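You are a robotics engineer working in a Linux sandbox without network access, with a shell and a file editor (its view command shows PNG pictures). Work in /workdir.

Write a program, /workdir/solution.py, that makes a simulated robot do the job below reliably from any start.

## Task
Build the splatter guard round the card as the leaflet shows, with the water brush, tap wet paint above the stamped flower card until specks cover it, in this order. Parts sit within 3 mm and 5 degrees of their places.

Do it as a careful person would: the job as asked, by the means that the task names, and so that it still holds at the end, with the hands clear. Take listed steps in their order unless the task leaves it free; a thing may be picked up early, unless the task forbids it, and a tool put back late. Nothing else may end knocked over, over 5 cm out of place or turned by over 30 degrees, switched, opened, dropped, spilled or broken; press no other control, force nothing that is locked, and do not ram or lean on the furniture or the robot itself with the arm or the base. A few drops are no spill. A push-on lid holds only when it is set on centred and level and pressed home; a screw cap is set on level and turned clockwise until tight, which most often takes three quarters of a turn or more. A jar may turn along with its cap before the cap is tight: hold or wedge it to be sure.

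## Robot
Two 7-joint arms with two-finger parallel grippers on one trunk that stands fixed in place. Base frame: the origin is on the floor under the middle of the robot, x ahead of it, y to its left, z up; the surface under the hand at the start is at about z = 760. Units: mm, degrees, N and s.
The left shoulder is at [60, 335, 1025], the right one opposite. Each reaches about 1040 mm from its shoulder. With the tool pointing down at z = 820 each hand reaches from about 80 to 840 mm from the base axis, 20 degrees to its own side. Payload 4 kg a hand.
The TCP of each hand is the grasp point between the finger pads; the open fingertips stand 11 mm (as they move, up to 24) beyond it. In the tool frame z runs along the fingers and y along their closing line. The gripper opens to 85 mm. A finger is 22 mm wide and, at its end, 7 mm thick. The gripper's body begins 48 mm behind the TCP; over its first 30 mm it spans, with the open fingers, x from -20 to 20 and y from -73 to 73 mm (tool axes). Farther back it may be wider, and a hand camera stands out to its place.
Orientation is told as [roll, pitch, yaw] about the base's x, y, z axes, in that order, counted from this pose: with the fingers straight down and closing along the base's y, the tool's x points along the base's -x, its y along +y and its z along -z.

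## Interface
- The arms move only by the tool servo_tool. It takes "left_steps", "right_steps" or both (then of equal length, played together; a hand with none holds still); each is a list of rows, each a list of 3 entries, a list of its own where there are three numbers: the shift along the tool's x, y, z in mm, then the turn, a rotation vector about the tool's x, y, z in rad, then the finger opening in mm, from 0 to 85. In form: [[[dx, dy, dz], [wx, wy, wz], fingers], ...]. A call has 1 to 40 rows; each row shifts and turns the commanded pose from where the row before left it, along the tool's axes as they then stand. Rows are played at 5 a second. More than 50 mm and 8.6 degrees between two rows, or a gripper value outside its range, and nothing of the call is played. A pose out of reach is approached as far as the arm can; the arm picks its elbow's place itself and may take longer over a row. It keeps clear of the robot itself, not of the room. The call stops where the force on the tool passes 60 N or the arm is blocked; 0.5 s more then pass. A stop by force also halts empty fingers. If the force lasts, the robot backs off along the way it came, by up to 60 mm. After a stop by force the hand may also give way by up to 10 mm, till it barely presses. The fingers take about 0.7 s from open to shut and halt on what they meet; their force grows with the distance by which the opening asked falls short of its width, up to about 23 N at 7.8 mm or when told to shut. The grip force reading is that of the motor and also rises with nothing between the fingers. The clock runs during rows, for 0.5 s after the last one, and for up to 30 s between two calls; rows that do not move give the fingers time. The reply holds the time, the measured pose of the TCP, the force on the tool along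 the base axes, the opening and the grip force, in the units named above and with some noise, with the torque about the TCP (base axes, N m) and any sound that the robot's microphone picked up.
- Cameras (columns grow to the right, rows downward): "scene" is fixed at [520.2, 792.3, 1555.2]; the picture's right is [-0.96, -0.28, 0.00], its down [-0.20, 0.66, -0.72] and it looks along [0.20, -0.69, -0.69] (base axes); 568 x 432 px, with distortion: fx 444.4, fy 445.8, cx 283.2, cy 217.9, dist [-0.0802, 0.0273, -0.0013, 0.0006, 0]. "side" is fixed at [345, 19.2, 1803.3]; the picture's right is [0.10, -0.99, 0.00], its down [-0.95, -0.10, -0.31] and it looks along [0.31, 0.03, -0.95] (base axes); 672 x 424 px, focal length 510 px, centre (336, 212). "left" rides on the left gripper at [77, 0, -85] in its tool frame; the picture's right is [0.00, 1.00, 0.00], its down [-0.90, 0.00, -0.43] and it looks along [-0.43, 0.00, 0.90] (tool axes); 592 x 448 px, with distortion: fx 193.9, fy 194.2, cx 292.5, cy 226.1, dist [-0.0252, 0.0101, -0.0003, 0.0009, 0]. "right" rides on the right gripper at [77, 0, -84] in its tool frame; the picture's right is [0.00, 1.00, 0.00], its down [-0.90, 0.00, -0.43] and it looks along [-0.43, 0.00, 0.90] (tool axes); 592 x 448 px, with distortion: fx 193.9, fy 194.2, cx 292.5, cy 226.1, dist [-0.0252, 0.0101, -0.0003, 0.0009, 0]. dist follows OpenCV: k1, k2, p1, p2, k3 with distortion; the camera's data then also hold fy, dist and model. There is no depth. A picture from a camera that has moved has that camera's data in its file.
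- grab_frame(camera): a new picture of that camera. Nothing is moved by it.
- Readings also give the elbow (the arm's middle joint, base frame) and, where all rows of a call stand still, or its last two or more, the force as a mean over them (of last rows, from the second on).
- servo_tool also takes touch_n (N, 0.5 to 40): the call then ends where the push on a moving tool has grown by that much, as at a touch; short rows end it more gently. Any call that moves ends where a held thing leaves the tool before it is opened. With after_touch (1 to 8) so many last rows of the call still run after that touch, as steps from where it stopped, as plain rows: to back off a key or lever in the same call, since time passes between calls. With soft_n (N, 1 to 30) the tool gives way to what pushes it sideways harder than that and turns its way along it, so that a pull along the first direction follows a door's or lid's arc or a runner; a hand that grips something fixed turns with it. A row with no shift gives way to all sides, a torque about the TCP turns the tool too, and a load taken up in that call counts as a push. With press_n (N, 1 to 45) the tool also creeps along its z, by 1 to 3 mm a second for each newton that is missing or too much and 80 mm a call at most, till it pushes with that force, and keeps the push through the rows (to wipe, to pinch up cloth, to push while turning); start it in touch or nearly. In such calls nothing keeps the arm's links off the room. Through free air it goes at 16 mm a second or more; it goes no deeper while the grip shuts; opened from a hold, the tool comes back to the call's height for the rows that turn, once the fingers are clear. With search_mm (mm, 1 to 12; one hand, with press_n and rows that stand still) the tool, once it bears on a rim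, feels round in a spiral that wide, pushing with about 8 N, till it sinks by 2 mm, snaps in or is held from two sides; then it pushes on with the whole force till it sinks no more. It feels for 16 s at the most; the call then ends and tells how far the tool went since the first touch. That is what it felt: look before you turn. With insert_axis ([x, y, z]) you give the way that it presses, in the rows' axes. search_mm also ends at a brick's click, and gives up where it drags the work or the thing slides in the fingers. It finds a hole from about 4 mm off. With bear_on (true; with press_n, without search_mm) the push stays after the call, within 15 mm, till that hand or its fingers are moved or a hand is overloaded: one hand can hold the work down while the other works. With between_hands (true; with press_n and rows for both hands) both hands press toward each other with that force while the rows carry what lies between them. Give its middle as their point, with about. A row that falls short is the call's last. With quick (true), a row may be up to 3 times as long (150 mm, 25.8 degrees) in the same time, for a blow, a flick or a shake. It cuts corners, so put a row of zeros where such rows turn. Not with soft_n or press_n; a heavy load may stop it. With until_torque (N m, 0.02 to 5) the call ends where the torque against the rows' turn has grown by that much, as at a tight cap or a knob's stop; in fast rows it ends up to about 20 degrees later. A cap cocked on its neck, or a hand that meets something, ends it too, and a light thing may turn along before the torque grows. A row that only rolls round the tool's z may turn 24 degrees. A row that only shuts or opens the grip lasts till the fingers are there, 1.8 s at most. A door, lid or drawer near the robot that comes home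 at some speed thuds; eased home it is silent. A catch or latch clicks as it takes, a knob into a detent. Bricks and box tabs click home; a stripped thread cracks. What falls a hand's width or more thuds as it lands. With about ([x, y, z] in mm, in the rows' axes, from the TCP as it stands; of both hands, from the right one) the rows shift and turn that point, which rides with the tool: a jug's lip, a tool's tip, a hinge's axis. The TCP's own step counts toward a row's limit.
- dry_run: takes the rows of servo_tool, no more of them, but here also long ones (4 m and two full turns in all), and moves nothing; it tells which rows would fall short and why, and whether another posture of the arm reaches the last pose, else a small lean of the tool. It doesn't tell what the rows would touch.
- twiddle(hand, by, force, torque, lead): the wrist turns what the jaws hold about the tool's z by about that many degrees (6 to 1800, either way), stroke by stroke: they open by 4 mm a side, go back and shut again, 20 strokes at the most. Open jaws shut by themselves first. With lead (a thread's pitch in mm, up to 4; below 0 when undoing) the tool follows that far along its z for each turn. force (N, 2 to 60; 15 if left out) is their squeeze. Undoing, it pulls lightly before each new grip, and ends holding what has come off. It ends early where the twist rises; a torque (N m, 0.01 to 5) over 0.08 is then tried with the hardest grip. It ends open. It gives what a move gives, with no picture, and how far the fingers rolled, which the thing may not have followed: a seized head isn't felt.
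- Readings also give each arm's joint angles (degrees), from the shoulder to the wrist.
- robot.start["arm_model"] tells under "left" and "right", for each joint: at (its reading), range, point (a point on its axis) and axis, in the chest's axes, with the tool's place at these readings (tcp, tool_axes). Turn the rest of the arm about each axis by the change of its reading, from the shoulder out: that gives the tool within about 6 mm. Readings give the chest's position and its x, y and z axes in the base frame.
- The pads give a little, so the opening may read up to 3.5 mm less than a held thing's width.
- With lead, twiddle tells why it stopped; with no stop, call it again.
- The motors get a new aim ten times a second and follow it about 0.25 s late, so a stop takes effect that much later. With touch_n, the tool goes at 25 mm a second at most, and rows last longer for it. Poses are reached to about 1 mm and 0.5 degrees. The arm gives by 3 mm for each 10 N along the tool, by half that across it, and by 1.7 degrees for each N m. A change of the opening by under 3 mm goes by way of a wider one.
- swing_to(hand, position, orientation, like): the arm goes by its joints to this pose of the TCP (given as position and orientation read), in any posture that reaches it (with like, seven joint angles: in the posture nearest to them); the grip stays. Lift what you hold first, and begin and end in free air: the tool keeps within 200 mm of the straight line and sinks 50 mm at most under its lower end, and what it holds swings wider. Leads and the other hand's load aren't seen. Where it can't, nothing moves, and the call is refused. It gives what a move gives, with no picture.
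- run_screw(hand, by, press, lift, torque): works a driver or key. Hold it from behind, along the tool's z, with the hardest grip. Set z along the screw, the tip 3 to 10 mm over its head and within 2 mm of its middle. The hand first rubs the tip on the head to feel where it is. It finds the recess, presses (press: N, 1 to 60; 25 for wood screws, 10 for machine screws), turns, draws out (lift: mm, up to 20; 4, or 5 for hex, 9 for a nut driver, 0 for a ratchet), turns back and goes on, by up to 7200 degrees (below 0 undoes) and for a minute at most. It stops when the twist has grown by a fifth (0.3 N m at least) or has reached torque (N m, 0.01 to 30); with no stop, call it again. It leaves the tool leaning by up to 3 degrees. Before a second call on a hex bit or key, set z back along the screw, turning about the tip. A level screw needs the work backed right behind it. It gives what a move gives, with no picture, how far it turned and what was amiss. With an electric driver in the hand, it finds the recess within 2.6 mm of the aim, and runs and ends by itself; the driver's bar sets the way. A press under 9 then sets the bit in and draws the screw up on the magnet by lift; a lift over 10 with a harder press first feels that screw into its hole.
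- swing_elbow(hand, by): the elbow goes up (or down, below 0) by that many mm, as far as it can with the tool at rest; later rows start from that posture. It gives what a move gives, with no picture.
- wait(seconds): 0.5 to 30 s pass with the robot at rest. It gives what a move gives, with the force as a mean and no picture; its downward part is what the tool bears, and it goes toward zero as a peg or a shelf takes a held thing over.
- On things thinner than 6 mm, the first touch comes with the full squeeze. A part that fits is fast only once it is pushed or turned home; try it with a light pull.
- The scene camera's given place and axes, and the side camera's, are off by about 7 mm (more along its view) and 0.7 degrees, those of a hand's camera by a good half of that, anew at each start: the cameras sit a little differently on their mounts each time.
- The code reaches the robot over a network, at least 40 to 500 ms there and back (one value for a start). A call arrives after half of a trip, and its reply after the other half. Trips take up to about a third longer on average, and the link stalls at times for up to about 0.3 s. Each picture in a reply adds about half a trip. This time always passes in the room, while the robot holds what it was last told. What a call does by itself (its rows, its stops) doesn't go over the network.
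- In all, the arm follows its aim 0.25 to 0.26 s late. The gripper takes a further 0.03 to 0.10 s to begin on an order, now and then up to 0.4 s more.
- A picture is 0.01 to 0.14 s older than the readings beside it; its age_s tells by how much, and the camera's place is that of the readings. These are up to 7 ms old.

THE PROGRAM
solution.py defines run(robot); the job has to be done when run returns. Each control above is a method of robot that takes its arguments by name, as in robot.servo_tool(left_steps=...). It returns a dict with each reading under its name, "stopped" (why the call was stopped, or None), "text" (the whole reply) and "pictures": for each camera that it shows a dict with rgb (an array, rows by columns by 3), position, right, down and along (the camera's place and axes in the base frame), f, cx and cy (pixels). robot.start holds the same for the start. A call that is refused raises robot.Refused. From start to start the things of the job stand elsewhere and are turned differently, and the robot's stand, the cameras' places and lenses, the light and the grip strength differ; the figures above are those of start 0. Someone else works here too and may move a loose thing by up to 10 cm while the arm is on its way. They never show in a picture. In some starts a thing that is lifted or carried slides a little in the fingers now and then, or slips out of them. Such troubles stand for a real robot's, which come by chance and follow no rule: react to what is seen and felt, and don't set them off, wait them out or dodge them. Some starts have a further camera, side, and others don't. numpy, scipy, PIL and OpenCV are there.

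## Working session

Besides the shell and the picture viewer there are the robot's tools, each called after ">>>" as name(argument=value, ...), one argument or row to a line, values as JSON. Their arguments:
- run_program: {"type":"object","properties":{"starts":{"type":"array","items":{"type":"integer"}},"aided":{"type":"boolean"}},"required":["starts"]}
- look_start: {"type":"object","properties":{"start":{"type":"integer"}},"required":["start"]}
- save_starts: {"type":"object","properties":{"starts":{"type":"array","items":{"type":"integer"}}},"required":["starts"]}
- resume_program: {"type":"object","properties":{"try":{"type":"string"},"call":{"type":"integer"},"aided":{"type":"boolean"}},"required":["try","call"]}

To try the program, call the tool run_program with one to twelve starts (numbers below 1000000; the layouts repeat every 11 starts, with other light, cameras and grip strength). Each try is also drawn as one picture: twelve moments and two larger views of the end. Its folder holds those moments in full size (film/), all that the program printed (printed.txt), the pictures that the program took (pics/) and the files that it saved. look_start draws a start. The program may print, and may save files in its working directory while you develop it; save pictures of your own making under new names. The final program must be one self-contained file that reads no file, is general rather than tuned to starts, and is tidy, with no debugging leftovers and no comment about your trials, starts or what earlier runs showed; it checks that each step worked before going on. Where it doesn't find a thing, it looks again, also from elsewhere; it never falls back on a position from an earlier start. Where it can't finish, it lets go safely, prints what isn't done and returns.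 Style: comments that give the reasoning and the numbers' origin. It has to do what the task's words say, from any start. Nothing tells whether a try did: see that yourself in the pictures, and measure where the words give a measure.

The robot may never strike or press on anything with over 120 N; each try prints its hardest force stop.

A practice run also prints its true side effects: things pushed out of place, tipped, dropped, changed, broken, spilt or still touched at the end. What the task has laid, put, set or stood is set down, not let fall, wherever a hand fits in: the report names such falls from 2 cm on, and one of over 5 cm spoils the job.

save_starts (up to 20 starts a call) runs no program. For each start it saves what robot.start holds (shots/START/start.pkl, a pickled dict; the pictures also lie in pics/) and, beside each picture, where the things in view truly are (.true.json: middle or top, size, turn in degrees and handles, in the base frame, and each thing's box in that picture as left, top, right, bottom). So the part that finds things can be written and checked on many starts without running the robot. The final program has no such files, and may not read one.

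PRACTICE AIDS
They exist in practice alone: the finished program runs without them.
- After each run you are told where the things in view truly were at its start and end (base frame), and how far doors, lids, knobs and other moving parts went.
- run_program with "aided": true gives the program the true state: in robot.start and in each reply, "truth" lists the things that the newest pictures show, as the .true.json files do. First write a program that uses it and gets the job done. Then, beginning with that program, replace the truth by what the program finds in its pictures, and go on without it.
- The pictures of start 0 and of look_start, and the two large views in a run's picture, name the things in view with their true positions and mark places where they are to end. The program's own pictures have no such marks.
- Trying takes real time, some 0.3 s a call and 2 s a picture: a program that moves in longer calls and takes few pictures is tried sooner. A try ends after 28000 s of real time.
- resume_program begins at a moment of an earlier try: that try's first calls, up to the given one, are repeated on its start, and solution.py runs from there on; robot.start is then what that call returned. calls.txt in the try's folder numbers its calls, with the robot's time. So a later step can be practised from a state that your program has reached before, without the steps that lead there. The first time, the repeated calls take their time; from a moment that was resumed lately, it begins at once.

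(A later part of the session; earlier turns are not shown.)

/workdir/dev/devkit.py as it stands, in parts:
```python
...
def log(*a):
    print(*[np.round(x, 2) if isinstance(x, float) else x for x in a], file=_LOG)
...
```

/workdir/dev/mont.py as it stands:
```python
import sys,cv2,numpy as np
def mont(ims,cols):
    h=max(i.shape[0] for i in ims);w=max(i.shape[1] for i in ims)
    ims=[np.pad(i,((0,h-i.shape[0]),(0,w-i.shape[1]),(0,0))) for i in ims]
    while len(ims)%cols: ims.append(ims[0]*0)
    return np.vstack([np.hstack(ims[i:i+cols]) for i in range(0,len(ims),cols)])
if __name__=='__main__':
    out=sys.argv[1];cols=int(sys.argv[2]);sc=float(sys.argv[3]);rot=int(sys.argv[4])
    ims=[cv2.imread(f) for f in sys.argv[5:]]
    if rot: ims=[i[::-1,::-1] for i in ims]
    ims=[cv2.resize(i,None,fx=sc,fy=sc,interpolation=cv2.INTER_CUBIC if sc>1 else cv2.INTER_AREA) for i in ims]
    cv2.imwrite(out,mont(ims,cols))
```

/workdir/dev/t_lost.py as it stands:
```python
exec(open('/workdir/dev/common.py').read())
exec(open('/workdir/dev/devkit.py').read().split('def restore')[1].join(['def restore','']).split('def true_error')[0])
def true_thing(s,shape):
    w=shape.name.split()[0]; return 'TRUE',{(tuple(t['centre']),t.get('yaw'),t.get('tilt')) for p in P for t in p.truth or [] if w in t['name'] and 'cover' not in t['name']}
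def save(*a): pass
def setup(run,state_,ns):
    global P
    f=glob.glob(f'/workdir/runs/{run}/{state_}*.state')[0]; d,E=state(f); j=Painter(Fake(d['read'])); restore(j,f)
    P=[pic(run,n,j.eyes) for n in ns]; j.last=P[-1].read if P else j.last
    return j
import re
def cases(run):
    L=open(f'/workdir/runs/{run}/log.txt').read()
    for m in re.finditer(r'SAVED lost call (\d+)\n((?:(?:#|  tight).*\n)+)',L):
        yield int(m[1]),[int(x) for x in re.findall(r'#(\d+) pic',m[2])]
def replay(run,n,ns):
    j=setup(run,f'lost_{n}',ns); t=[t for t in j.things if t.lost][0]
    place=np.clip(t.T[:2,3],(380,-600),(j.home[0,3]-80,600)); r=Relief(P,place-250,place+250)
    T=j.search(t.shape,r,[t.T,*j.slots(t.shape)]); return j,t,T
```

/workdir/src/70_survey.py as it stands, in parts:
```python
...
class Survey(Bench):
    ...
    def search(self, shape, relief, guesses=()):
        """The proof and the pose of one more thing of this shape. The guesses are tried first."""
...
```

View /workdir/view/a.png

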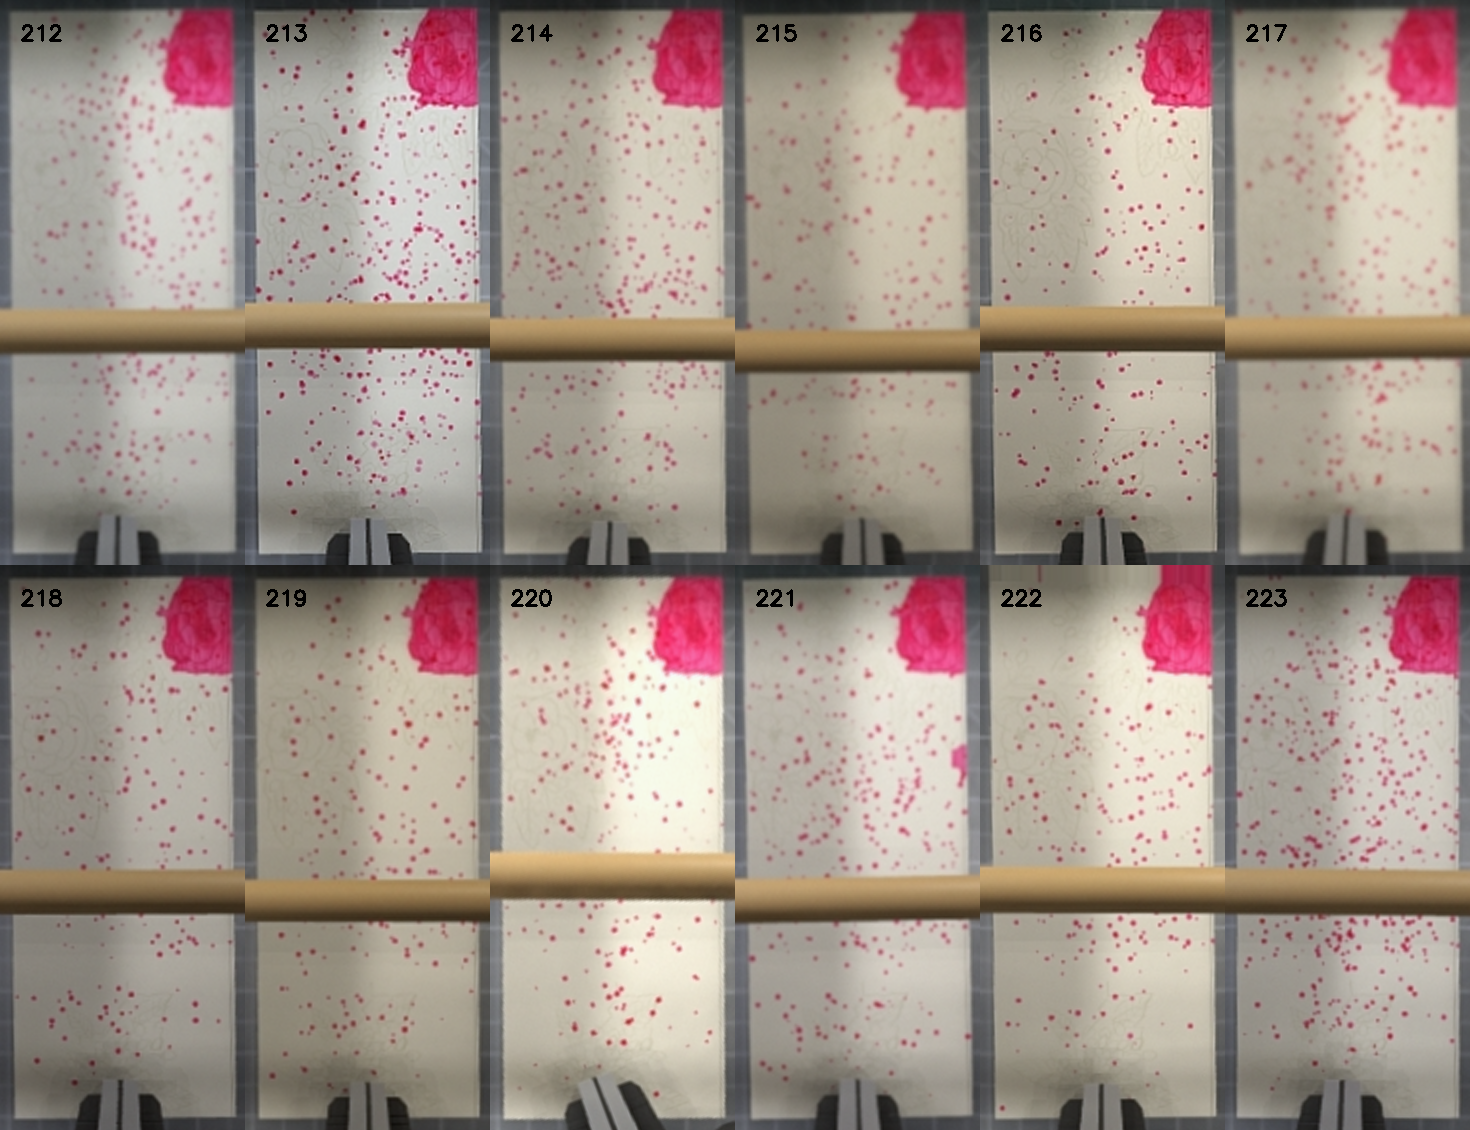

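```bash
cd /workdir && awk '/===== bar/{f=1} f' runs/077_start222/log.txt | grep -v "^#.*pic\|SAVED\|tap pose" | head -130 | cut -c1-230
```

```text
===== bar
plan rod 1.7 [('[-15.4   0.   15.5] rpy[180.  40. 180.]', 26)]
#220 t479.1  R14 [449.6, -479.4, 999.9] F[-1.0, -1.2, 0.2] w85.5 q[-67, 20, -57, 102, 17, 58, 66] e1422   
#221 t480.1 swing_to R0 [450.1, -479.2, 999.8] F[0.2, 0.5, -0.4] w85.5 {'position': [449.6, -479.4, 999.9], 'orientation': [8.6, 4.8, -119.3], 'like': [-25.0, 11.0, 0.0, 103.0, 0.0, 56.0, 0.0]}  
#222 t485.3  L19 [567.8, -288.9, 842.8] F[0.9, -0.6, 0.5] w25.9 q[63, 66, 0, 46, 43, 53, 95] e1196   
  refit rod [0.96 0.13 0.02 0.   0.03 0.  ] 0.79 rival []
#224 t487.0  L2 [578.9, -289.6, 831.3] F[-0.3, -0.2, -0.3] w25.9   
#225 t489.9  L11 [603.9, -291.2, 800.6] F[0.3, -0.3, -0.2] w25.9 {'touch_n': 8.0}  
#226 t491.4  L2 [603.8, -291.3, 800.7] F[-0.2, -0.5, 0.3] w9.9   
#227 t493.4  L6 [604.4, -290.9, 843.1] F[-1.1, 0.6, -0.2] w9.9   
#228 t498.6  L21 [645.8, 164.6, 890.5] F[0.4, -0.7, -0.4] w9.9 q[34, 66, 9, 37, 27, 98, 60] e1197   
  guard [ 0.89  1.39 -0.01 -0.   -0.   -0.18] 0.67
  right sees [0. 0. 0.] 0.0
  refit rod [-0.38  0.07  0.23 -0.   -0.07 -0.04] 0.83 rival []
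#231 t502.0  L7 [646.5, 166.1, 858.8] F[-0.1, 0.6, 0.2] w9.9   
#232 t504.5  L9 [646.6, 166.1, 848.2] F[0.5, 0.0, 0.3] w9.9 {'touch_n': 4.0}  
  peck 0 0 [-0.7   0.58 -7.13]
#233 t505.8  L3 [646.9, 166.2, 841.2] F[-0.1, -0.2, -0.6] w9.9 {'touch_n': 5.0}  
  down [-0.4   0.68  3.87]
  guard [ 2.73  3.2   0.02  0.   -0.   -0.26] 0.76
  right sees [0. 0. 0.] 0.0
  refit rod [ 0.1   0.04 -0.24 -0.    0.09 -0.02] 0.8 rival []
  lined up [-1.27  0.12  3.6 ]
#236 t508.6  L4 [647.8, 166.9, 837.9] F[-0.9, -0.8, 0.2] w9.9   
  lined up [-0.41  0.82  0.3 ]
#237 t509.9  L3 [647.8, 166.0, 838.1] F[-3.6, 0.0, 0.6] w9.9   
  lined up [-0.37 -0.16  0.42]
#238 t513.0  L9 [647.7, 133.6, 876.6] F[0.1, 1.5, -0.2] w25.7 q[36, 71, 8, 28, 26, 102, 60] e1164   
  guard [ 1.38  0.64  0.02  0.   -0.    0.19] 0.65
  right sees [0. 0. 0.] 0.0
  refit rod [ 3.24  1.03 -0.34  0.03 -0.21 -0.29] 0.79 rival []
  sits bar [ 3.24  1.03 -0.34  0.03 -0.21 -0.29] 0.79 TRUE 
MISHAP the rod does not sit right
#241 t518.8  L18 [674.3, 179.1, 944.2] F[-0.1, 0.2, -0.2] w85.2 q[36, 30, 23, 103, 4, 10, -23] e1384   
#242 t522.8  R16 [712.8, 2.2, 917.1] F[0.5, -1.0, 0.7] w85.5 q[-25, 81, -73, 81, 8, 17, 75] e1095   
  guard [ 0.12 -0.03  0.02  0.   -0.   -0.05] 0.79
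  right sees [-0.2   0.49 -0.04] 0.74
  refit post [ 0.44 -0.11  0.31  0.42  0.54 -0.51] 0.48 rival []
  sits left post [ 0.44 -0.11  0.31  0.42  0.54 -0.51] 0.48 TRUE 
  refit post [-0.12 -0.08  0.01  0.16  0.17  0.08] 0.78 rival []
  sits right post [-0.12 -0.08  0.01  0.16  0.17  0.08] 0.78 TRUE 
  refit short panel [ 0.   -0.26 -0.01 -0.03  0.03  0.12] 0.99 rival []
  sits back [ 0.   -0.26 -0.01 -0.03  0.03  0.12] 0.99 TRUE 
  refit long panel [ 0.64  0.77  0.57  0.41 -0.13 -0.37] 0.83 rival []
  sits left side [ 0.64  0.77  0.57  0.41 -0.13 -0.37] 0.83 TRUE 
  refit long panel [ 0.12 -0.46 -0.33  0.12 -0.01  0.05] 0.83 rival []
  sits right side [ 0.12 -0.46 -0.33  0.12 -0.01  0.05] 0.83 TRUE 
  refit brace [ 0.31 -0.42 -0.48 -0.58 -0.04 -0.02] 0.97 rival []
  sits top [ 0.31 -0.42 -0.48 -0.58 -0.04 -0.02] 0.97 TRUE 
  refit card [-0.08 -0.14 -0.03 -0.   -0.   -0.02] 0.95 rival []
card [693.1 178.1 763.5] rpy[-0.  -0.1  0.5] [108.75  46.38   0.25]
===== bar
plan rod 0.0 [('[ 0.   9.  10.7] rpy[-140.    0. -180.]', 26)]
#245 t530.3  R14 [449.2, -480.4, 1000.1] F[0.6, -0.5, -0.5] w85.5 q[-67, 20, -57, 102, 16, 58, 66] e1423   cpu3.3
#246 t531.3 swing_to R0 [449.5, -479.9, 1000.0] F[0.2, -0.1, -0.6] w85.5 {'position': [449.2, -480.4, 1000.1], 'orientation': [8.8, 4.9, -119.5], 'like': [-25.0, 11.0, 0.0, 103.0, 0.0, 56.0, 0.0]}  
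#247 t536.0  L15 [602.4, 181.8, 875.5] F[1.0, -0.7, -0.2] w26.0 q[52, 36, 40, 120, 43, -9, 20] e1364   
#248 t539.1  L9 [450.4, 481.6, 999.3] F[0.8, 0.6, 0.5] w26.0 q[-48, 14, -28, 103, 4, 56, 79] e1435   
#249 t542.3  L10 [603.0, 182.1, 875.2] F[0.3, -0.7, -0.3] w26.0 q[50, 35, 38, 120, 41, -8, 23] e1366   
  refit rod [-1.5  -0.83  0.03  0.   -0.01  0.18] 0.97 rival []
#251 t544.1  L2 [612.9, 180.6, 863.4] F[-0.3, -0.6, -0.1] w26.0   
#252 t547.0  L11 [638.2, 180.2, 833.1] F[0.4, -0.2, -0.5] w26.0 {'touch_n': 8.0}  
#253 t548.5  L2 [638.2, 180.2, 833.3] F[0.2, -0.9, 0.4] w9.4   
#254 t552.5  R16 [710.4, 0.6, 917.7] F[-0.1, -0.8, -0.3] w85.5 q[-26, 80, -73, 82, 6, 17, 77] e1100   
  guard [ 0.26  0.13  0.02  0.   -0.    0.05] 0.75
  right sees [ 0.11  0.41 -0.1 ] 0.78
  refit rod [ 0.26 -0.02  0.53 -0.    0.18  0.01] 0.83 rival []
  lined up [0.58 1.96 0.19]
#257 t556.8  L7 [645.8, 178.7, 837.5] F[0.1, -0.7, 0.8] w9.4   
  lined up [-0.62  0.53  1.18]
#258 t558.1  L3 [646.7, 177.9, 837.6] F[0.7, -0.6, 0.2] w9.4   
  lined up [ 0.21 -0.2   1.28]
#259 t561.0  L9 [646.0, 177.5, 887.3] F[0.3, 0.3, -0.4] w26.0 q[5, 50, -22, 62, 18, 71, 65] e1298   
  guard [ 0.48 -0.34  0.03  0.   -0.    0.02] 0.67
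  right sees [-0.38  0.93 -0.16] 0.78
  refit rod [-0.28  0.79 -0.41 -0.05 -0.41  0.19] 0.85 rival []
  sits bar [-0.28  0.79 -0.41 -0.05 -0.41  0.19] 0.85 TRUE 
#262 t566.5  L16 [672.9, 179.2, 944.7] F[0.7, 0.4, 0.0] w85.2 q[34, 30, 21, 103, 11, 10, -30] e1389   
  guard [ 0.63  0.26  0.03  0.    0.   -0.12] 0.76
  right sees [-0.35  0.3  -0.14] 0.77
  refit post [-0.11 -0.27  0.32  0.43  0.39 -0.37] 0.48 rival []
  sits left post [-0.11 -0.27  0.32  0.43  0.39 -0.37] 0.48 TRUE 
  refit post [-0.16 -0.12  0.26  0.12  0.36  0.57] 0.78 rival []
  sits right post [-0.16 -0.12  0.26  0.12  0.36  0.57] 0.78 TRUE 
  refit short panel [ 0.   -0.23 -0.02 -0.03  0.09  0.67] 0.98 rival []
  sits back [ 0.   -0.23 -0.02 -0.03  0.09  0.67] 0.98 TRUE 
  refit long panel [-0.95  0.47  0.53  0.36 -0.1  -0.17] 0.82 rival []
  sits left side [-0.95  0.47  0.53  0.36 -0.1  -0.17] 0.82 TRUE 
  refit long panel [ 0.22 -0.6   1.06 -0.15  0.81  0.06] 0.84 rival []
  sits right side [ 0.22 -0.6   1.06 -0.15  0.81  0.06] 0.84 TRUE 
  refit brace [ 0.34 -0.28 -0.31 -0.38  0.04 -0.08] 0.97 rival []
  sits top [ 0.34 -0.28 -0.31 -0.38  0.04 -0.08] 0.97 TRUE 
  refit rod [0.45 0.77 0.02 0.01 0.06 0.38] 0.78 rival []
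  sits bar [0.45 0.77 0.02 0.01 0.06 0.38] 0.78 TRUE 
  refit card [ 0.2   0.19  0.05  0.   -0.01  0.05] 0.93 rival []
card [693.3 178.3 763.6] rpy[-0.  -0.1  0.6] [109.15  46.88   0.3 ]
plan brush 2.57 [('[52.   0.  19.4] rpy[180.   0. 180.]', 29), ('[-23.9   0.    0. ] rpy[90. 10. 90.]', 29)]
#265 t571.0  L10 [449.6, 481.0, 1000.0] F[0.1, 0.3, -0.4] w85.2 q[-23, 11, 2, 104, -6, 56, 28] e1436   cpu1.1
#266 t576.0  R16 [607.6, 17.1, 844.7] F[0.2, 0.4, 0.4] w29.3 q[34, 57, 2, 52, 0, 72, -33] e1251   
  refit brush [ 0.01 -0.11 -0.01  0.   -0.01 -0.39] 0.88 rival []
#268 t577.6  R2 [607.8, 17.2, 828.9] F[0.6, 0.5, 0.1] w29.3   
#269 t580.3  R10 [608.6, 16.2, 788.9] F[0.1, -0.6, -0.9] w29.3 {'touch_n': 8.0}  
#270 t581.5  R1 [608.6, 16.3, 789.1] F[0.5, -0.1, 0.3] w19.8   
#271 t583.2  R4 [608.6, 16.3, 789.0] F[0.0, -0.4, 0.2] w13.3   
  pinch right 11.4 7.2 13.3
#272 t585.1  R6 [608.6, 16.6, 831.0] F[0.1, -0.7, 0.3] w13.3   
#273 t588.7  R14 [500.1, -58.9, 860.6] F[-0.2, -0.7, 0.1] w13.3 q[-2, 41, -36, 97, 8, 39, 59] e1344   
#274 t593.0  L13 [501.4, 70.8, 886.6] F[0.0, -0.2, 0.4] w29.2 q[-21, 56, -26, 106, -66, 56, 50] e1265   
  refit brush [ 0.04 -0.03 -0.51  0.   -0.71 -0.03] 0.77 rival []
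#277 t595.5  L2 [501.2, 57.0, 879.7] F[-1.1, 0.2, 0.4] w29.2   
#278 t598.2  L10 [500.4, 19.3, 866.8] F[0.1, -0.5, -0.2] w29.2 {'touch_n': 8.0}  
#279 t599.3  L1 [500.5, 19.4, 866.9] F[0.8, 0.2, 0.3] w20.0   
#280 t601.1  L4 [500.5, 19.4, 866.9] F[-0.1, 0.9, -1.0] w13.0   
  pinch left 11.4 4.1 13.0
#281 t602.8  L4 [500.5, 19.4, 866.9] F[-0.4, -0.4, 0.7] w13.0   
  pinch left 11.12 4.4 13.0
#282 t604.1  R2 [500.2, -58.9, 860.5] F[-0.4, -0.1, -0.4] w29.6   
#283 t605.8  R5 [500.6, -83.2, 926.3] F[-0.4, -0.1, 0.2] w29.6   
===== load 0 True
#284 t609.0  L12 [578.6, 409.0, 915.9] F[0.0, 0.4, -0.2] w13.0 q[-62, 61, -30, 100, -62, 62, 132] e1232   
#285 t615.2  R24 [567.1, 282.8, 924.2] F[0.2, 0.4, -1.3] w85.5 q[36, 61, -37, 93, -28, -57, -57] e1232   
#286 t616.9  R5 [635.6, 336.3, 900.4] F[-0.5, -0.4, 0.1] w85.5   
#287 t618.3  L3 [579.6, 409.5, 917.9] F[0.5, 0.5, -0.2] w13.0 R3 [629.9, 345.2, 902.0] F[-0.4, 0.4, -0.2] w85.5   
#288 t619.6  R3 [629.0, 346.3, 901.1] F[-0.2, 1.0, -0.4] w85.5   
#289 t621.1  R1 [628.9, 346.3, 901.0] F[0.4, 0.4, 0.7] w20.1   
#290 t623.0  R4 [628.9, 346.3, 900.8] F[0.3, -0.1, 0.1] w11.8   
  pinch right 11.12 9.5 11.8
#291 t624.4  L2 [579.5, 409.5, 917.8] F[0.1, -0.7, 1.6] w28.7   
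  nozzle 1.0 1.47
  held 
#293 t626.0  L3 [579.8, 408.0, 914.3] F[-0.4, 0.3, -0.3] w28.7   
```

```bash
cd /workdir && grep "cal \|=====\|sits\|guard \[\|right sees\|found" runs/077_start215/log.txt | grep -v "load" | cut -c1-150
```

```text
cal [(296, 0.21690928653100905), (118, 0.3020338509471049)]
  found 0.84 [775.  229.2 776.7] rpy[ 0.  0. -0.] ('TRUE', [])
  found 0.89 [643.5 228.8 763.6] rpy[0.1 0.1 0.4] ('TRUE', [])
  found 0.79 [619.4 484.  778.3] rpy[  0.  -0. -56.] ('TRUE', [])
  found 0.96 [610.3  67.1 769.7] rpy[  1.8  -0.  179.6] ('TRUE', [])
  found 0.69 [ 581.7 -137.8  767.9] rpy[ 0.   0.1 -1.2] ('TRUE', [])
  found 0.81 [801.8 -99.3 760.1] rpy[ 0. -0. -0.] ('TRUE', [])
  found 0.78 [587.  -75.9 805.1] rpy[-0.1 -0.1 -1.2] ('TRUE', [])
  found 0.73 [587.9 -37.9 805. ] rpy[-0.2 -0.1 -1.2] ('TRUE', [])
  found 0.78 [ 582.1 -113.9  798.2] rpy[-0.1  0.1 -1.1] ('TRUE', [])
  found 0.75 [ 579.5 -238.4  786. ] rpy[ 2.4 -0.1 -1.1] ('TRUE', [])
  found 0.81 [ 580.5 -203.   773.7] rpy[-0.9  0.  -1.2] ('TRUE', [])
  found 0.88 [ 547.5 -291.2  799.4] rpy[-0.3  0.4 86.7] ('TRUE', [])
  found 0.81 [ 566.5 -149.3  808.5] rpy[ 0.2  0.4 45.2] ('TRUE', [])
===== left post
  guard [ 1.38  1.48 -0.    0.   -0.    0.05] 0.82
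  right sees [-0.08 -0.86 -0.69] 0.73
  guard [ 1.33  1.42 -0.    0.   -0.   -0.12] 0.63
  right sees [-0.02 -0.86 -0.58] 0.86
  sits left post [-0.4  -0.43  0.27  0.31 -0.3  -0.13] 0.76 TRUE 
===== right post
  guard [ 1.44 -0.15 -0.   -0.   -0.   -0.03] 0.79
  right sees [0.18 0.1  0.09] 0.92
  guard [ 1.16 -0.4  -0.01 -0.   -0.   -0.16] 0.69
  right sees [-0.4   0.37 -0.05] 0.48
  sits right post [ 0.91  0.56 -0.8  -0.2   0.02  0.13] 0.92 TRUE 
===== back
  guard [ 2.54  0.53 -0.01  0.   -0.    0.11] 0.82
  right sees [-1.19 -0.39 -0.72] 0.81
  guard [ 1.63 -0.19 -0.02  0.   -0.    0.13] 0.8
  right sees [-0.57 -0.33 -0.82] 0.66
  sits back [-0.11 -0.03 -0.32 -0.11  0.5  -0.35] 0.77 TRUE 
===== left side
  guard [-0.29  0.85 -0.03  0.   -0.   -0.07] 0.67
  right sees [ 1.22 -1.48 -0.46] 0.65
  guard [-0.65  0.49 -0.04  0.   -0.01  0.18] 0.54
  right sees [ 1.09 -1.28 -0.3 ] 0.66
  guard [-0.35  0.43 -0.06  0.01 -0.01  0.1 ] 0.65
  right sees [ 0.92 -1.25 -0.33] 0.67
  sits left side [ 0.56  0.18  0.52  0.65  0.03 -0.02] 0.8 TRUE 
===== right side
  guard [ 0.09 -0.52 -0.06  0.   -0.01 -0.15] 0.7
  right sees [ 0.49 -0.53  0.09] 0.7
  guard [-0.87 -0.04 -0.08  0.01 -0.01 -0.14] 0.55
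  right sees [ 1.17 -0.61  0.27] 0.58
  guard [-0.34 -0.14 -0.09  0.   -0.01 -0.04] 0.65
  right sees [ 0.83 -0.52 -0.06] 0.63
  sits right side [ 1.11  0.33 -0.56 -0.01 -0.54 -0.01] 0.83 TRUE 
===== top
  guard [ 0.7  -0.26 -0.09  0.   -0.01  0.12] 0.56
  right sees [ 0.09  0.16 -0.22] 0.64
  guard [ 0.72 -0.84 -0.09  0.01 -0.01 -0.06] 0.64
  right sees [0.07 0.04 0.36] 0.59
  sits top [ 0.6  -1.09 -1.59 -0.24  0.31 -0.35] 0.92 TRUE 
===== bar
  guard [-0.95 -1.31 -0.11  0.   -0.02  0.32] 0.75
  right sees [0. 0. 0.] 0.0
  guard [-2.2  -2.84 -0.13  0.   -0.02  0.05] 0.53
  right sees [0. 0. 0.] 0.0
  guard [-1.54 -2.7  -0.14  0.   -0.02  0.22] 0.72
  right sees [0. 0. 0.] 0.0
  sits bar [ 1.93  0.08 -0.94  0.04 -0.24 -0.25] 0.92 TRUE 
  guard [ 0.54 -0.83 -0.14  0.   -0.02 -0.22] 0.84
  right sees [-0.07 -0.11  0.1 ] 0.73
  sits left post [ 0.27 -0.31  0.33  0.26  0.55 -0.3 ] 0.49 TRUE 
  sits right post [ 0.5   0.32  0.06 -0.13  0.23 -0.06] 0.71 TRUE 
  sits back [ 0.   -0.42  0.03 -0.05  0.02  0.09] 0.98 TRUE 
  sits left side [-1.64 -0.27  0.32  0.01 -0.04 -0.06] 0.78 TRUE 
  sits right side [-1.2   0.84  0.59 -0.17  0.43 -0.23] 0.78 TRUE 
  sits top [ 0.77 -0.45 -0.94  0.    0.06 -0.03] 0.95 TRUE 
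  sits bar [-1.12  1.74  0.1  -0.04  0.95  0.1 ] 0.85 TRUE 
===== put back
  guard [ 0.45 -0.76 -0.15  0.   -0.02 -0.13] 0.79
  right sees [ 0.45 -0.25  0.27] 0.7
  sits left post [ 0.11 -0.79  0.45  0.32  0.48 -0.21] 0.5 TRUE 
  sits right post [ 0.39  0.21 -0.07  0.    0.16 -0.23] 0.73 TRUE 
  sits back [ 0.    0.18 -0.04  0.02  0.01 -0.02] 1.0 TRUE 
  sits left side [-1.31 -0.29  0.45  0.08  0.07 -0.01] 0.76 TRUE 
  sits right side [-1.38  0.79  0.09 -0.08  0.08 -0.17] 0.79 TRUE 
  sits top [ 0.63 -0.66 -0.84 -0.63 -0.    0.  ] 0.97 TRUE 
  sits bar [-1.07  1.68  0.09  0.06  0.75  0.12] 0.84 TRUE 
```

```bash
cd /workdir && awk '/^#293 /{f=1} f' runs/077_start222/log.txt | grep -v "SAVED\|tap pose" | head -75 | cut -c1-260; echo ...; tail -22 runs/077_start222/log.txt | cut -c1-200
```

```text
#293 t626.0  L3 [579.8, 408.0, 914.3] F[-0.4, 0.3, -0.3] w28.7   
#294 t628.1  L4 [579.7, 408.1, 914.4] F[0.1, -0.7, 1.0] w21.2   
#295 t629.1  L1 [579.7, 408.0, 914.5] F[0.6, 0.8, 0.2] w21.2   
#296 t630.8  L4 [579.7, 408.1, 914.5] F[0.9, -0.3, -0.2] w13.4   
  pinch left 11.12 4.2 13.4
#297 t632.1  R2 [628.9, 346.3, 900.9] F[0.1, 0.6, -0.1] w27.3   
#298 t634.0  R3 [628.9, 346.3, 900.8] F[-0.1, -0.2, -0.7] w85.4   
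#299 t636.5  R3 [560.6, 292.9, 925.3] F[0.0, -0.3, 0.5] w0.0   
#300 t639.3  L10 [638.9, 493.9, 940.5] F[0.1, 1.4, -0.3] w13.4 q[-28, 36, -1, 81, -27, 54, 76] e1364   
#301 pic left 
  refit palette [ 0.62 -0.38 -0.   -0.    0.01 -0.65] 0.96 rival []
#302 t645.4  L24 [638.7, 493.2, 930.3] F[0.1, -0.2, -0.5] w13.4 q[-28, 37, -2, 82, -27, 52, 77] e1361   
#303 t648.4  R7 [627.1, 156.5, 965.0] F[-0.8, 0.6, 0.1] w85.3   
#304 t651.2  L10 [639.1, 284.6, 957.1] F[-0.1, 0.5, 0.2] w13.4 q[-52, 58, -40, 104, -76, 48, 135] e1253   
#305 t652.9  R5 [695.1, 210.5, 939.2] F[-0.2, -0.8, 0.4] w85.3   
#306 t654.2  L3 [639.0, 283.3, 955.8] F[-0.1, 0.7, 0.3] w13.4 R3 [695.1, 210.5, 939.6] F[0.4, 0.0, -0.5] w85.3   
#307 pic right 
  nozzle -0.5 1.65
  before  3.7
#308 t656.9  L15 [647.6, 282.3, 980.7] F[0.8, 1.4, -3.2] w11.3 q[-52, 56, -41, 104, -77, 48, 136] e1262 R15 [688.1, 212.0, 920.2] F[1.8, 0.0, 0.9] w85.3 q[22, 62, -36, 87, -16, -42, -60] e1226 {'quick': 1.0} {'stopped': 'stopped in row 9 (left hand): the held 
#309 t658.1  L1 [647.2, 282.0, 983.5] F[0.0, 0.3, -0.2] w17.2   
MISHAP the brush left the left hand
#310 t662.6  R18 [448.9, -480.7, 999.4] F[0.8, 0.9, 0.8] w85.3 q[-31, 12, -8, 103, -3, 56, -35] e1438   
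#311 t668.4  L22 [636.0, 256.2, 907.4] F[-0.1, -0.1, -0.5] w85.2 q[2, 44, -11, 68, 8, 69, 149] e1328   
#312 pic left 
#313 t672.4  L15 [664.5, 242.8, 907.6] F[0.2, 0.6, -0.4] w85.2 q[13, 47, 11, 60, -8, 73, 68] e1306   
#314 pic left 
#315 t676.5  L15 [679.0, 271.2, 906.8] F[0.0, 0.0, 0.3] w85.2 q[18, 51, 30, 57, -24, 77, -10] e1287   
#316 pic left 
#317 t680.6  L15 [650.6, 285.0, 907.1] F[0.5, -0.3, 0.4] w85.2 q[26, 51, 50, 66, -37, 78, -89] e1285   
#318 pic left 
search brush 0.28 [858.1 292.  764.5] rpy[ 1.5  6.  87.5]
tumbled brush 0.42 [648.2 404.6 780.3] rpy[  0.6  11.2 132.8]
  found 0.42 [648.2 404.6 780.3] rpy[  0.6  11.2 132.8] ('TRUE', [])
#319 t688.2  L7 [511.7, 285.6, 907.4] F[0.1, 0.1, -0.4] w85.2   cpu5.2
#320 pic left 
#321 t692.2  L15 [538.8, 270.2, 907.3] F[0.3, -0.6, 0.5] w85.2 q[26, 33, 30, 92, -18, 60, -8] e1377   
#322 pic left 
#323 t696.3  L15 [523.8, 242.9, 907.8] F[0.1, 0.2, -0.1] w85.2 q[15, 30, 6, 94, -4, 56, 66] e1391   
#324 pic left 
#325 t700.4  L15 [496.4, 257.8, 907.5] F[0.0, -0.4, -0.6] w85.2 q[-3, 28, -17, 99, 9, 55, 146] e1399   
#326 pic left 
search brush 0.75 [390.8 286.4 765.6] rpy[ -3.2  -0.9 -10.8]
tumbled brush 0.76 [390.9 286.9 766.3] rpy[  3.2  -0.4 -11. ]
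  found 0.76 [390.9 286.9 766.3] rpy[  3.2  -0.4 -11. ] ('TRUE', [])
#327 t710.9  R22 [710.5, 2.1, 917.8] F[0.1, -0.6, 0.0] w85.3 q[-25, 79, -71, 82, -1, 17, 82] e1110   cpu5.0
#328 t716.7  L25 [672.3, 179.1, 944.0] F[-0.4, 0.3, -0.1] w85.2 q[42, 32, 32, 103, -22, 11, 1] e1381   
#329 pic left 
#330 pic right 
  guard [ 0.27 -0.3   0.03  0.    0.   -0.17] 0.79
  right sees [-0.1   0.54  0.03] 0.75
  refit post [ 0.12 -0.05  0.32  0.28  0.46 -0.8 ] 0.51 rival []
  sits left post [ 0.12 -0.05  0.32  0.28  0.46 -0.8 ] 0.51 TRUE 
  refit post [-0.23 -0.15  0.17  0.25  0.14  0.53] 0.76 rival []
  sits right post [-0.23 -0.15  0.17  0.25  0.14  0.53] 0.76 TRUE 
  refit short panel [-0.    0.23 -0.02  0.03  0.01  0.09] 0.98 rival []
  sits back [-0.    0.23 -0.02  0.03  0.01  0.09] 0.98 TRUE 
  refit long panel [-0.61 -0.48  0.42  0.39  0.    0.39] 0.83 rival []
  sits left side [-0.61 -0.48  0.42  0.39  0.    0.39] 0.83 TRUE 
  refit long panel [ 0.23 -0.5   0.94 -0.16  0.82  0.03] 0.83 rival []
  sits right side [ 0.23 -0.5   0.94 -0.16  0.82  0.03] 0.83 TRUE 
  refit brace [ 0.32 -0.37 -0.4   0.03 -0.01 -0.04] 0.98 rival []
  sits top [ 0.32 -0.37 -0.4   0.03 -0.01 -0.04] 0.98 TRUE 
  refit rod [ 0.2   0.33 -0.23 -0.03 -0.1  -0.11] 0.71 rival [(array([ 7.62,  0.39, -0.92, -0.03, -0.16, -0.19]), 0.78)]
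  sits bar [ 0.2   0.33 -0.23 -0.03 -0.1  -0.11] 0.71 TRUE 
  refit card [-0.31 -0.41  0.05 -0.   -0.01 -0.11] 0.95 rival []
card [693.  177.9 763.6] rpy[-0.  -0.1  0.5] [109.05  46.72   0.36]
plan brush 2.87 [('[43.8  0.  21.7] rpy[180.  20. 180.]', 29), ('[-23.9   0.    0. ] rpy[ 90. -50.  90.]', 29)]
#331 t721.2  L10 [449.0, 479.6, 999.8] F[0.2, -0.3, 0.3] w85.2 q[6, 12, 36, 105, -14, 57, 36] e1435   cpu1.2
#332 t726.8  R19 [414.0, 277.8, 839.2] F[-0.6, 0.8, 0.6] w28.9 q[67, 60, -3, 50, 24, 65, 91] e1234   
#333 pic right 
  refit brush [-1.14 -0.18 -0.02 -0.    0.01  0.01] 0.55 rival [(array([-1.15,  0.12, -0.38, -0.  ,  0.11, -0.23]), 0.61)]
#334 t728.5  R2 [418.9, 277.5, 826.4] F[0.9, 0.4, 0.5] w28.9   
#335 t731.2  R10 [432.2, 277.6, 789.4] F[0.9, 0.3, -0.5] w29.3 {'touch_n': 8.0}  
#336 t732.3  R1 [432.1, 277.5, 789.2] F[-0.6, 0.8, -0.7] w20.0   
...
#612 t1265.8  R16 [710.9, 2.1, 918.4] F[0.9, -0.1, 0.4] w85.0 q[-26, 81, -74, 82, 10, 17, 73] e1094   
#613 t1270.4  L17 [671.8, 179.0, 944.2] F[0.4, 0.1, -0.1] w85.3 q[54, 37, 52, 104, -61, 18, 35] e1357   
#614 pic left 
#615 pic right 
  guard [ 0.27  0.    0.03  0.    0.01 -0.06] 0.76
  right sees [-0.05  0.5   0.14] 0.78
  refit post [ 0.56  0.02  0.4   0.39  0.4  -0.94] 0.54 rival []
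  sits left post [ 0.56  0.02  0.4   0.39  0.4  -0.94] 0.54 TRUE 
  refit post [-0.07 -0.09  0.22  0.06  0.51  0.16] 0.78 rival []
  sits right post [-0.07 -0.09  0.22  0.06  0.51  0.16] 0.78 TRUE 
  refit short panel [ 0.    0.55 -0.03  0.07 -0.03 -0.06] 0.99 rival []
  sits back [ 0.    0.55 -0.03  0.07 -0.03 -0.06] 0.99 TRUE 
  refit long panel [-0.63 -0.47  0.71  0.32 -0.21  0.32] 0.82 rival []
  sits left side [-0.63 -0.47  0.71  0.32 -0.21  0.32] 0.82 TRUE 
  refit long panel [ 0.46 -0.39  1.03 -0.13  0.87 -0.04] 0.85 rival []
  sits right side [ 0.46 -0.39  1.03 -0.13  0.87 -0.04] 0.85 TRUE 
  refit brace [ 0.31 -0.29 -0.32 -0.29 -0.02 -0.04] 0.98 rival []
  sits top [ 0.31 -0.29 -0.32 -0.29 -0.02 -0.04] 0.98 TRUE 
  refit rod [ 0.21  0.17  0.06 -0.01 -0.05 -0.13] 0.72 rival [(array([ 8.7 ,  0.14, -0.03, -0.01,  0.65, -0.06]), 0.79)]
  sits bar [ 0.21  0.17  0.06 -0.01 -0.05 -0.13] 0.72 TRUE 
  refit card [-0.5  -0.38  0.05  0.   -0.    0.19] 0.93 rival []
card [692.8 178.1 762.8] rpy[-0.  -0.2  0.6] [109.24  46.61   0.99]
```

```bash
cd /workdir && for s in 212 213 214 215 216 217 218 219 220 221 222 223; do echo -n "$s: "; awk '/===== /{n=$2 $3} /right sees/{if($NF<0.35) printf "%s ", n}' runs/077_start$s/log.txt; echo; done; cat dev/common.py dev/t_replay.py
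```

```text
212: bar bar bar 
213: 
214: 
215: bar bar bar 
216: 
217: 
218: bar bar bar 
219: bar bar bar 
220: 
221: rightpost 
222: bar bar bar 
223: bar bar bar 
import pickle,time,sys,glob,os
sys.path.insert(0,'/workdir/dev')
from mont import mont
for _f in sorted(glob.glob('/workdir/src/[1-8]*.py')): exec(compile(open(_f).read(),_f,'exec'))
np.set_printoptions(precision=2,suppress=True,linewidth=170)
def readpose(r,h): return pose(r[h+'_position'],Rotation.from_euler('xyz',r[h+'_orientation'],degrees=True).as_matrix()@np.diag([-1,1,-1.]))
def oldpic(f,eye):
    r=pickle.load(open(f,'rb'));h=list(r['pictures'])[0]
    if 'read' in r: return Picture(r['pictures'][h],eye,r['read'][h+'_gripper_width'],[(readpose(r['read'],k),hand_boxes(max(0,r['read'][k+'_gripper_width']),4)[:(-5 if k==h else 99)]) for k in SHOULDER],readpose(r['read'],h)@CAMERA)
    p=Picture(r['pictures'][h],eye,85);p.hands=[(p.stated@inv(CAMERA),finger_boxes(85))];return p
def draw(p,items,size=360,others=(),pad=12,centre=None,half=None):
    q=np.vstack([p.project(apply(T,s.edges[:,:3])) for s,T in items])
    q=np.clip(q,0,[591,447]);c=(q.min(0)+q.max(0))/2;r=(q.max(0)-q.min(0)).max()/2+pad
    if centre is not None: c=p.project(np.array(centre,float));r=half
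    k=size/(2*r);M=np.array([[k,0,-(c[0]-r)*k],[0,k,-(c[1]-r)*k]])
    im=cv2.warpAffine(np.clip(p.balanced(),0,255).astype(np.uint8)[...,::-1].copy(),M,(size,size),flags=cv2.INTER_CUBIC)
    for s,T in items:
        e,o=edges_in_view(s,T,p,others)
        for a,kind in zip(p.project(apply(T,e[:,:3]))@M[:,:2].T+M[:,2],e[:,12]): cv2.circle(im,(int(a[0]*8),int(a[1]*8)),7,(0,0,255) if kind!=2 else (0,255,0),-1,cv2.LINE_AA,3)
    return im
def log(*a): print(*[np.round(x, 2) if isinstance(x, float) else x for x in a])
def brief(T): return f"{np.round(T[:3,3],1)} rpy{np.round(Rotation.from_matrix(T[:3,:3]).as_euler('xyz',degrees=True),1)}"
def state(f):
    d=pickle.load(open(f,'rb')); E={h:Eye() for h in OTHER}
    for h in E: E[h].mount,E[h].gain=d['eyes'][h]
    return d,E
def pic(run,n,E):
    f=glob.glob(f'/workdir/runs/{run}*/p{n:03d}.pkl')[0]; r=pickle.load(open(f,'rb')); p=oldpic(f,E[list(r['pictures'])[0]]); p.truth=r.get('truth'); p.read=r['read']; return p
def show(ims,cols,name='a'):
    f=f'/workdir/view/{name}.png'
    if os.path.exists(f): os.remove(f)
    cv2.imwrite(f,mont(ims,cols))
class Fake:
    def __init__(s,read): s.start=read; s.n=0
def job(statefile,read,src='/workdir/dev/job_a.py'):
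    exec(open(src).read(),globals()); j=Job(Fake(read)); j.restore(statefile); return j
def survey_data(n,run='052'):
    R=f'{run}_start{n}'; d,E=state(f'/workdir/runs/{R}/a.state'); P={h:[] for h in OTHER}; tr={}
    for f in sorted(glob.glob(f'/workdir/runs/{R}/p*.pkl'))[2:]:
        p=pic(R,int(os.path.basename(f)[1:-4]),E); P['left' if p.eye is E['left'] else 'right'].append(p)
        for t in p.truth: tr[t['name'],tuple(np.round(np.array(t['centre'])/8))]=t
    return d,P,list(tr.values())
def eyes_of(R):
    f=f'/workdir/runs/{R}/eyes.state'
    if not os.path.exists(f):
        E={h:Eye() for h in OTHER}; P={h:[] for h in OTHER}; rail=None
        fs=sorted(glob.glob(f'/workdir/runs/{R}/p*.pkl'))
        for g in fs[2:16]:
            p=pic(R,int(os.path.basename(g)[1:-4]),E); P['left' if p.eye is E['left'] else 'right'].insert(0,p)
            rail=([t['centre'] for t in p.truth if 'rail' in t['name']]+[rail])[0]
        for h,m in (('left',(-190,80,0)),('right',(-190,-130,0))): E[h].balance(P[h]); calibrate(P[h],np.add(rail,m))
        pickle.dump(dict(eyes={h:(e.mount,e.gain) for h,e in E.items()}),open(f,'wb'))
    return state(f)[1]
# replays the survey of recorded tries
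exec(open('/workdir/dev/t_lost.py').read())
import multiprocessing as mp
P=[]
class Replay:
    Refused=KeyError
    def __init__(s,run):
        s.fs=sorted(glob.glob(f'/workdir/runs/{run}/p[0-9]*.pkl')); s.k=0; s.start=s.next()['read']
    def next(s): return pickle.load(open(s.fs[s.k],'rb'))
    def grab_frame(s,camera):
        r=s.next(); s.k+=1; assert camera in r['pictures'],'diverged'; return r
    def servo_tool(s,**kw): return dict(s.next()['read'],stopped=None)
    swing_elbow=servo_tool
def one(run):
    global log
    out=[]; log=lambda *a: a[0]=='search' and out.append(f'{a[1][:5]} {a[2]:.2f}')
    try: Painter(Replay(run)).survey()
    except Exception as e: out.append(repr(e))
    return run+' '+' '.join(out)
with mp.Pool(2) as p:
    for o in p.imap(one,sys.argv[1:]): print(o)
```

```bash
cd /workdir && cat > dev/t_gerr.py <<'E'
import re,glob,numpy as np,collections,sys
np.set_printoptions(precision=2,suppress=True,linewidth=170)
V=lambda s:np.array(s.split(),float)
E=collections.defaultdict(list)
for d in sorted(glob.glob('/workdir/runs/07[2379]_start*')+glob.glob('/workdir/runs/08*_start*')):
    L=open(d+'/log.txt').read().split('\n'); home=None; step='';row=[]
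    for l in L:
        if l.startswith('  found') and home is None:
            home=V(re.search(r'\[(.*?)\]',l)[1])[:2]; yaw=V(re.search(r'rpy\[(.*?)\]',l)[1])[2]; true=np.round((home-[776,179])/50)*50+[776,179]; h=home-true
        if l.startswith('====='): step=l[6:].split(' ')[-1] if 'load' not in l else 'check'
        if l.startswith('===== put'): step='check'
        if l.startswith('  guard ['): gv=V(re.search(r'\[(.*?)\]',l)[1]); g=gv[:2]+h
        if l.startswith('  right sees'):
            if float(l.split()[-1])>.35: r=g+V(re.search(r'\[(.*?)\]',l)[1])[:2]; E[step].append(np.r_[g,gv[5]+yaw,r]); row.append(r)
        if l.startswith('  sits bar'): step='check'
    if row: print(d[-12:],'home',h,yaw,'right mean',np.mean(row,0),'sd',np.std(row,0))
for k,v in E.items(): v=np.array(v); print(k,len(v),'mean',v.mean(0),'sd',v.std(0),'avg sd',((v[:,:2]+v[:,3:])/2).std(0))
E
python3 dev/t_gerr.py; grep -h "TRUE (" runs/072_start13[24]/log.txt | tail -7 | cut -c1-200
```

```text
072_start107 home [0.3 0.1] 0.2 right mean [-0.05 -0.32] sd [0.34 0.31]
072_start111 home [-0.1  0.2] 0.1 right mean [-0.3   0.15] sd [0.21 0.29]
072_start132 home [-0.3 -0.2] -0.1 right mean [ 0.27 -0.74] sd [0.29 0.46]
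072_start133 home [-0.4 -0.2] 0.0 right mean [ 0.15 -0.52] sd [0.22 0.47]
072_start134 home [-0.6 -0.3] 0.1 right mean [-0.34 -0.07] sd [0.32 0.45]
072_start136 home [-0.5  0. ] 0.0 right mean [ 0.17 -0.12] sd [0.35 0.36]
072_start138 home [-0.1 -0.1] 0.0 right mean [-0.26 -0.08] sd [0.28 0.48]
072_start140 home [0.3 0.3] 0.2 right mean [0.18 0.13] sd [0.19 0.32]
072_start142 home [-0.4  0.1] 0.2 right mean [-0.21 -0.13] sd [0.35 0.4 ]
073_start207 home [0.  0.1] 0.2 right mean [-0.63 -0.19] sd [0.42 0.34]
077_start212 home [ 0.4 -0.5] 0.0 right mean [0.28 0.09] sd [0.21 0.18]
077_start213 home [ 0.9 -0.3] -0.0 right mean [ 0.38 -0.22] sd [0.43 0.29]
077_start214 home [-0.1  0.2] 0.2 right mean [ 0.14 -0.55] sd [0.32 0.29]
077_start215 home [-1.   0.2] -0.0 right mean [-0.15 -0.22] sd [0.37 0.52]
077_start216 home [-0.2  0. ] 0.0 right mean [-0.04 -0.5 ] sd [0.32 0.25]
077_start217 home [ 0.  -0.4] -0.1 right mean [ 0.34 -0.6 ] sd [0.3  0.65]
077_start218 home [ 0.5 -0.3] 0.0 right mean [-0.09  0.19] sd [0.28 0.28]
077_start219 home [ 0.2 -0.6] -0.1 right mean [-0.31 -0.1 ] sd [0.26 0.33]
077_start220 home [0.2 0.3] 0.1 right mean [-0.08  0.13] sd [0.29 0.38]
077_start221 home [-0.2 -0.6] -0.2 right mean [-0.04 -0.29] sd [0.34 0.52]
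077_start222 home [ 0.4 -0.1] 0.0 right mean [ 0.26 -0.07] sd [0.3  0.43]
077_start223 home [0.4 0.1] 0.1 right mean [-0.33 -0.03] sd [0.3  0.27]
post 93 mean [ 0.24 -0.04 -0.07  0.12  0.05] sd [0.39 0.65 0.21 0.36 0.38] avg sd [0.32 0.49]
back 46 mean [ 0.01 -0.15  0.04 -0.05 -0.12] sd [0.56 0.51 0.27 0.41 0.46] avg sd [0.41 0.39]
side 134 mean [-0.32 -0.09 -0.05 -0.17 -0.32] sd [0.55 0.42 0.14 0.37 0.37] avg sd [0.42 0.33]
top 48 mean [-0.16 -0.3  -0.02 -0.04 -0.29] sd [0.33 0.45 0.19 0.34 0.49] avg sd [0.3  0.42]
bar 47 mean [-0.14 -0.45 -0.07 -0.04 -0.28] sd [0.83 0.73 0.31 0.49 0.62] avg sd [0.63 0.65]
check 46 mean [ 0.12 -0.25 -0.1   0.14 -0.2 ] sd [0.55 0.46 0.18 0.42 0.51] avg sd [0.46 0.43]
  sits left post [ 0.85  0.17  0.3   0.27  0.62 -0.52] 0.49 TRUE (array([-1. ,  0. , -0.5]), 180.0, 0, [826.0, 179.0, 770.0])
  sits right post [0.05 0.29 0.18 0.06 0.41 0.75] 0.74 TRUE (array([ 0. ,  0. , -0.5]), -179.0, 0, [826.0, 179.0, 770.0])
  sits back [ 0.    0.68 -0.07  0.09 -0.03 -0.16] 1.0 TRUE (array([-1. ,  0. , -0.5]), 90.0, 0, [826.0, 179.0, 770.0])
  sits left side [-0.49  0.43  0.73  0.33  0.16  0.02] 0.79 TRUE (array([-1.7,  0. , -0.5]), 0.0, 0, [826.0, 179.0, 770.0])
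  sits right side [-0.24  0.27 -0.04  0.53  0.09 -0.11] 0.81 TRUE (array([-0.7,  0. , -0.5]), 0.0, 0, [826.0, 179.0, 770.0])
  sits top [-0.24 -0.34 -0.45  0.07 -0.07  0.04] 0.98 TRUE (array([ 0., -1.,  0.]), -90.0, 0, [826.0, 179.0, 770.0])
  sits bar [ 0.3  -0.2   0.42 -0.05 -0.05 -0.01] 0.8 TRUE (array([ 0. , -1. ,  0.5]), -180.0, 90, [826.0, 179.0, 770.0])
```

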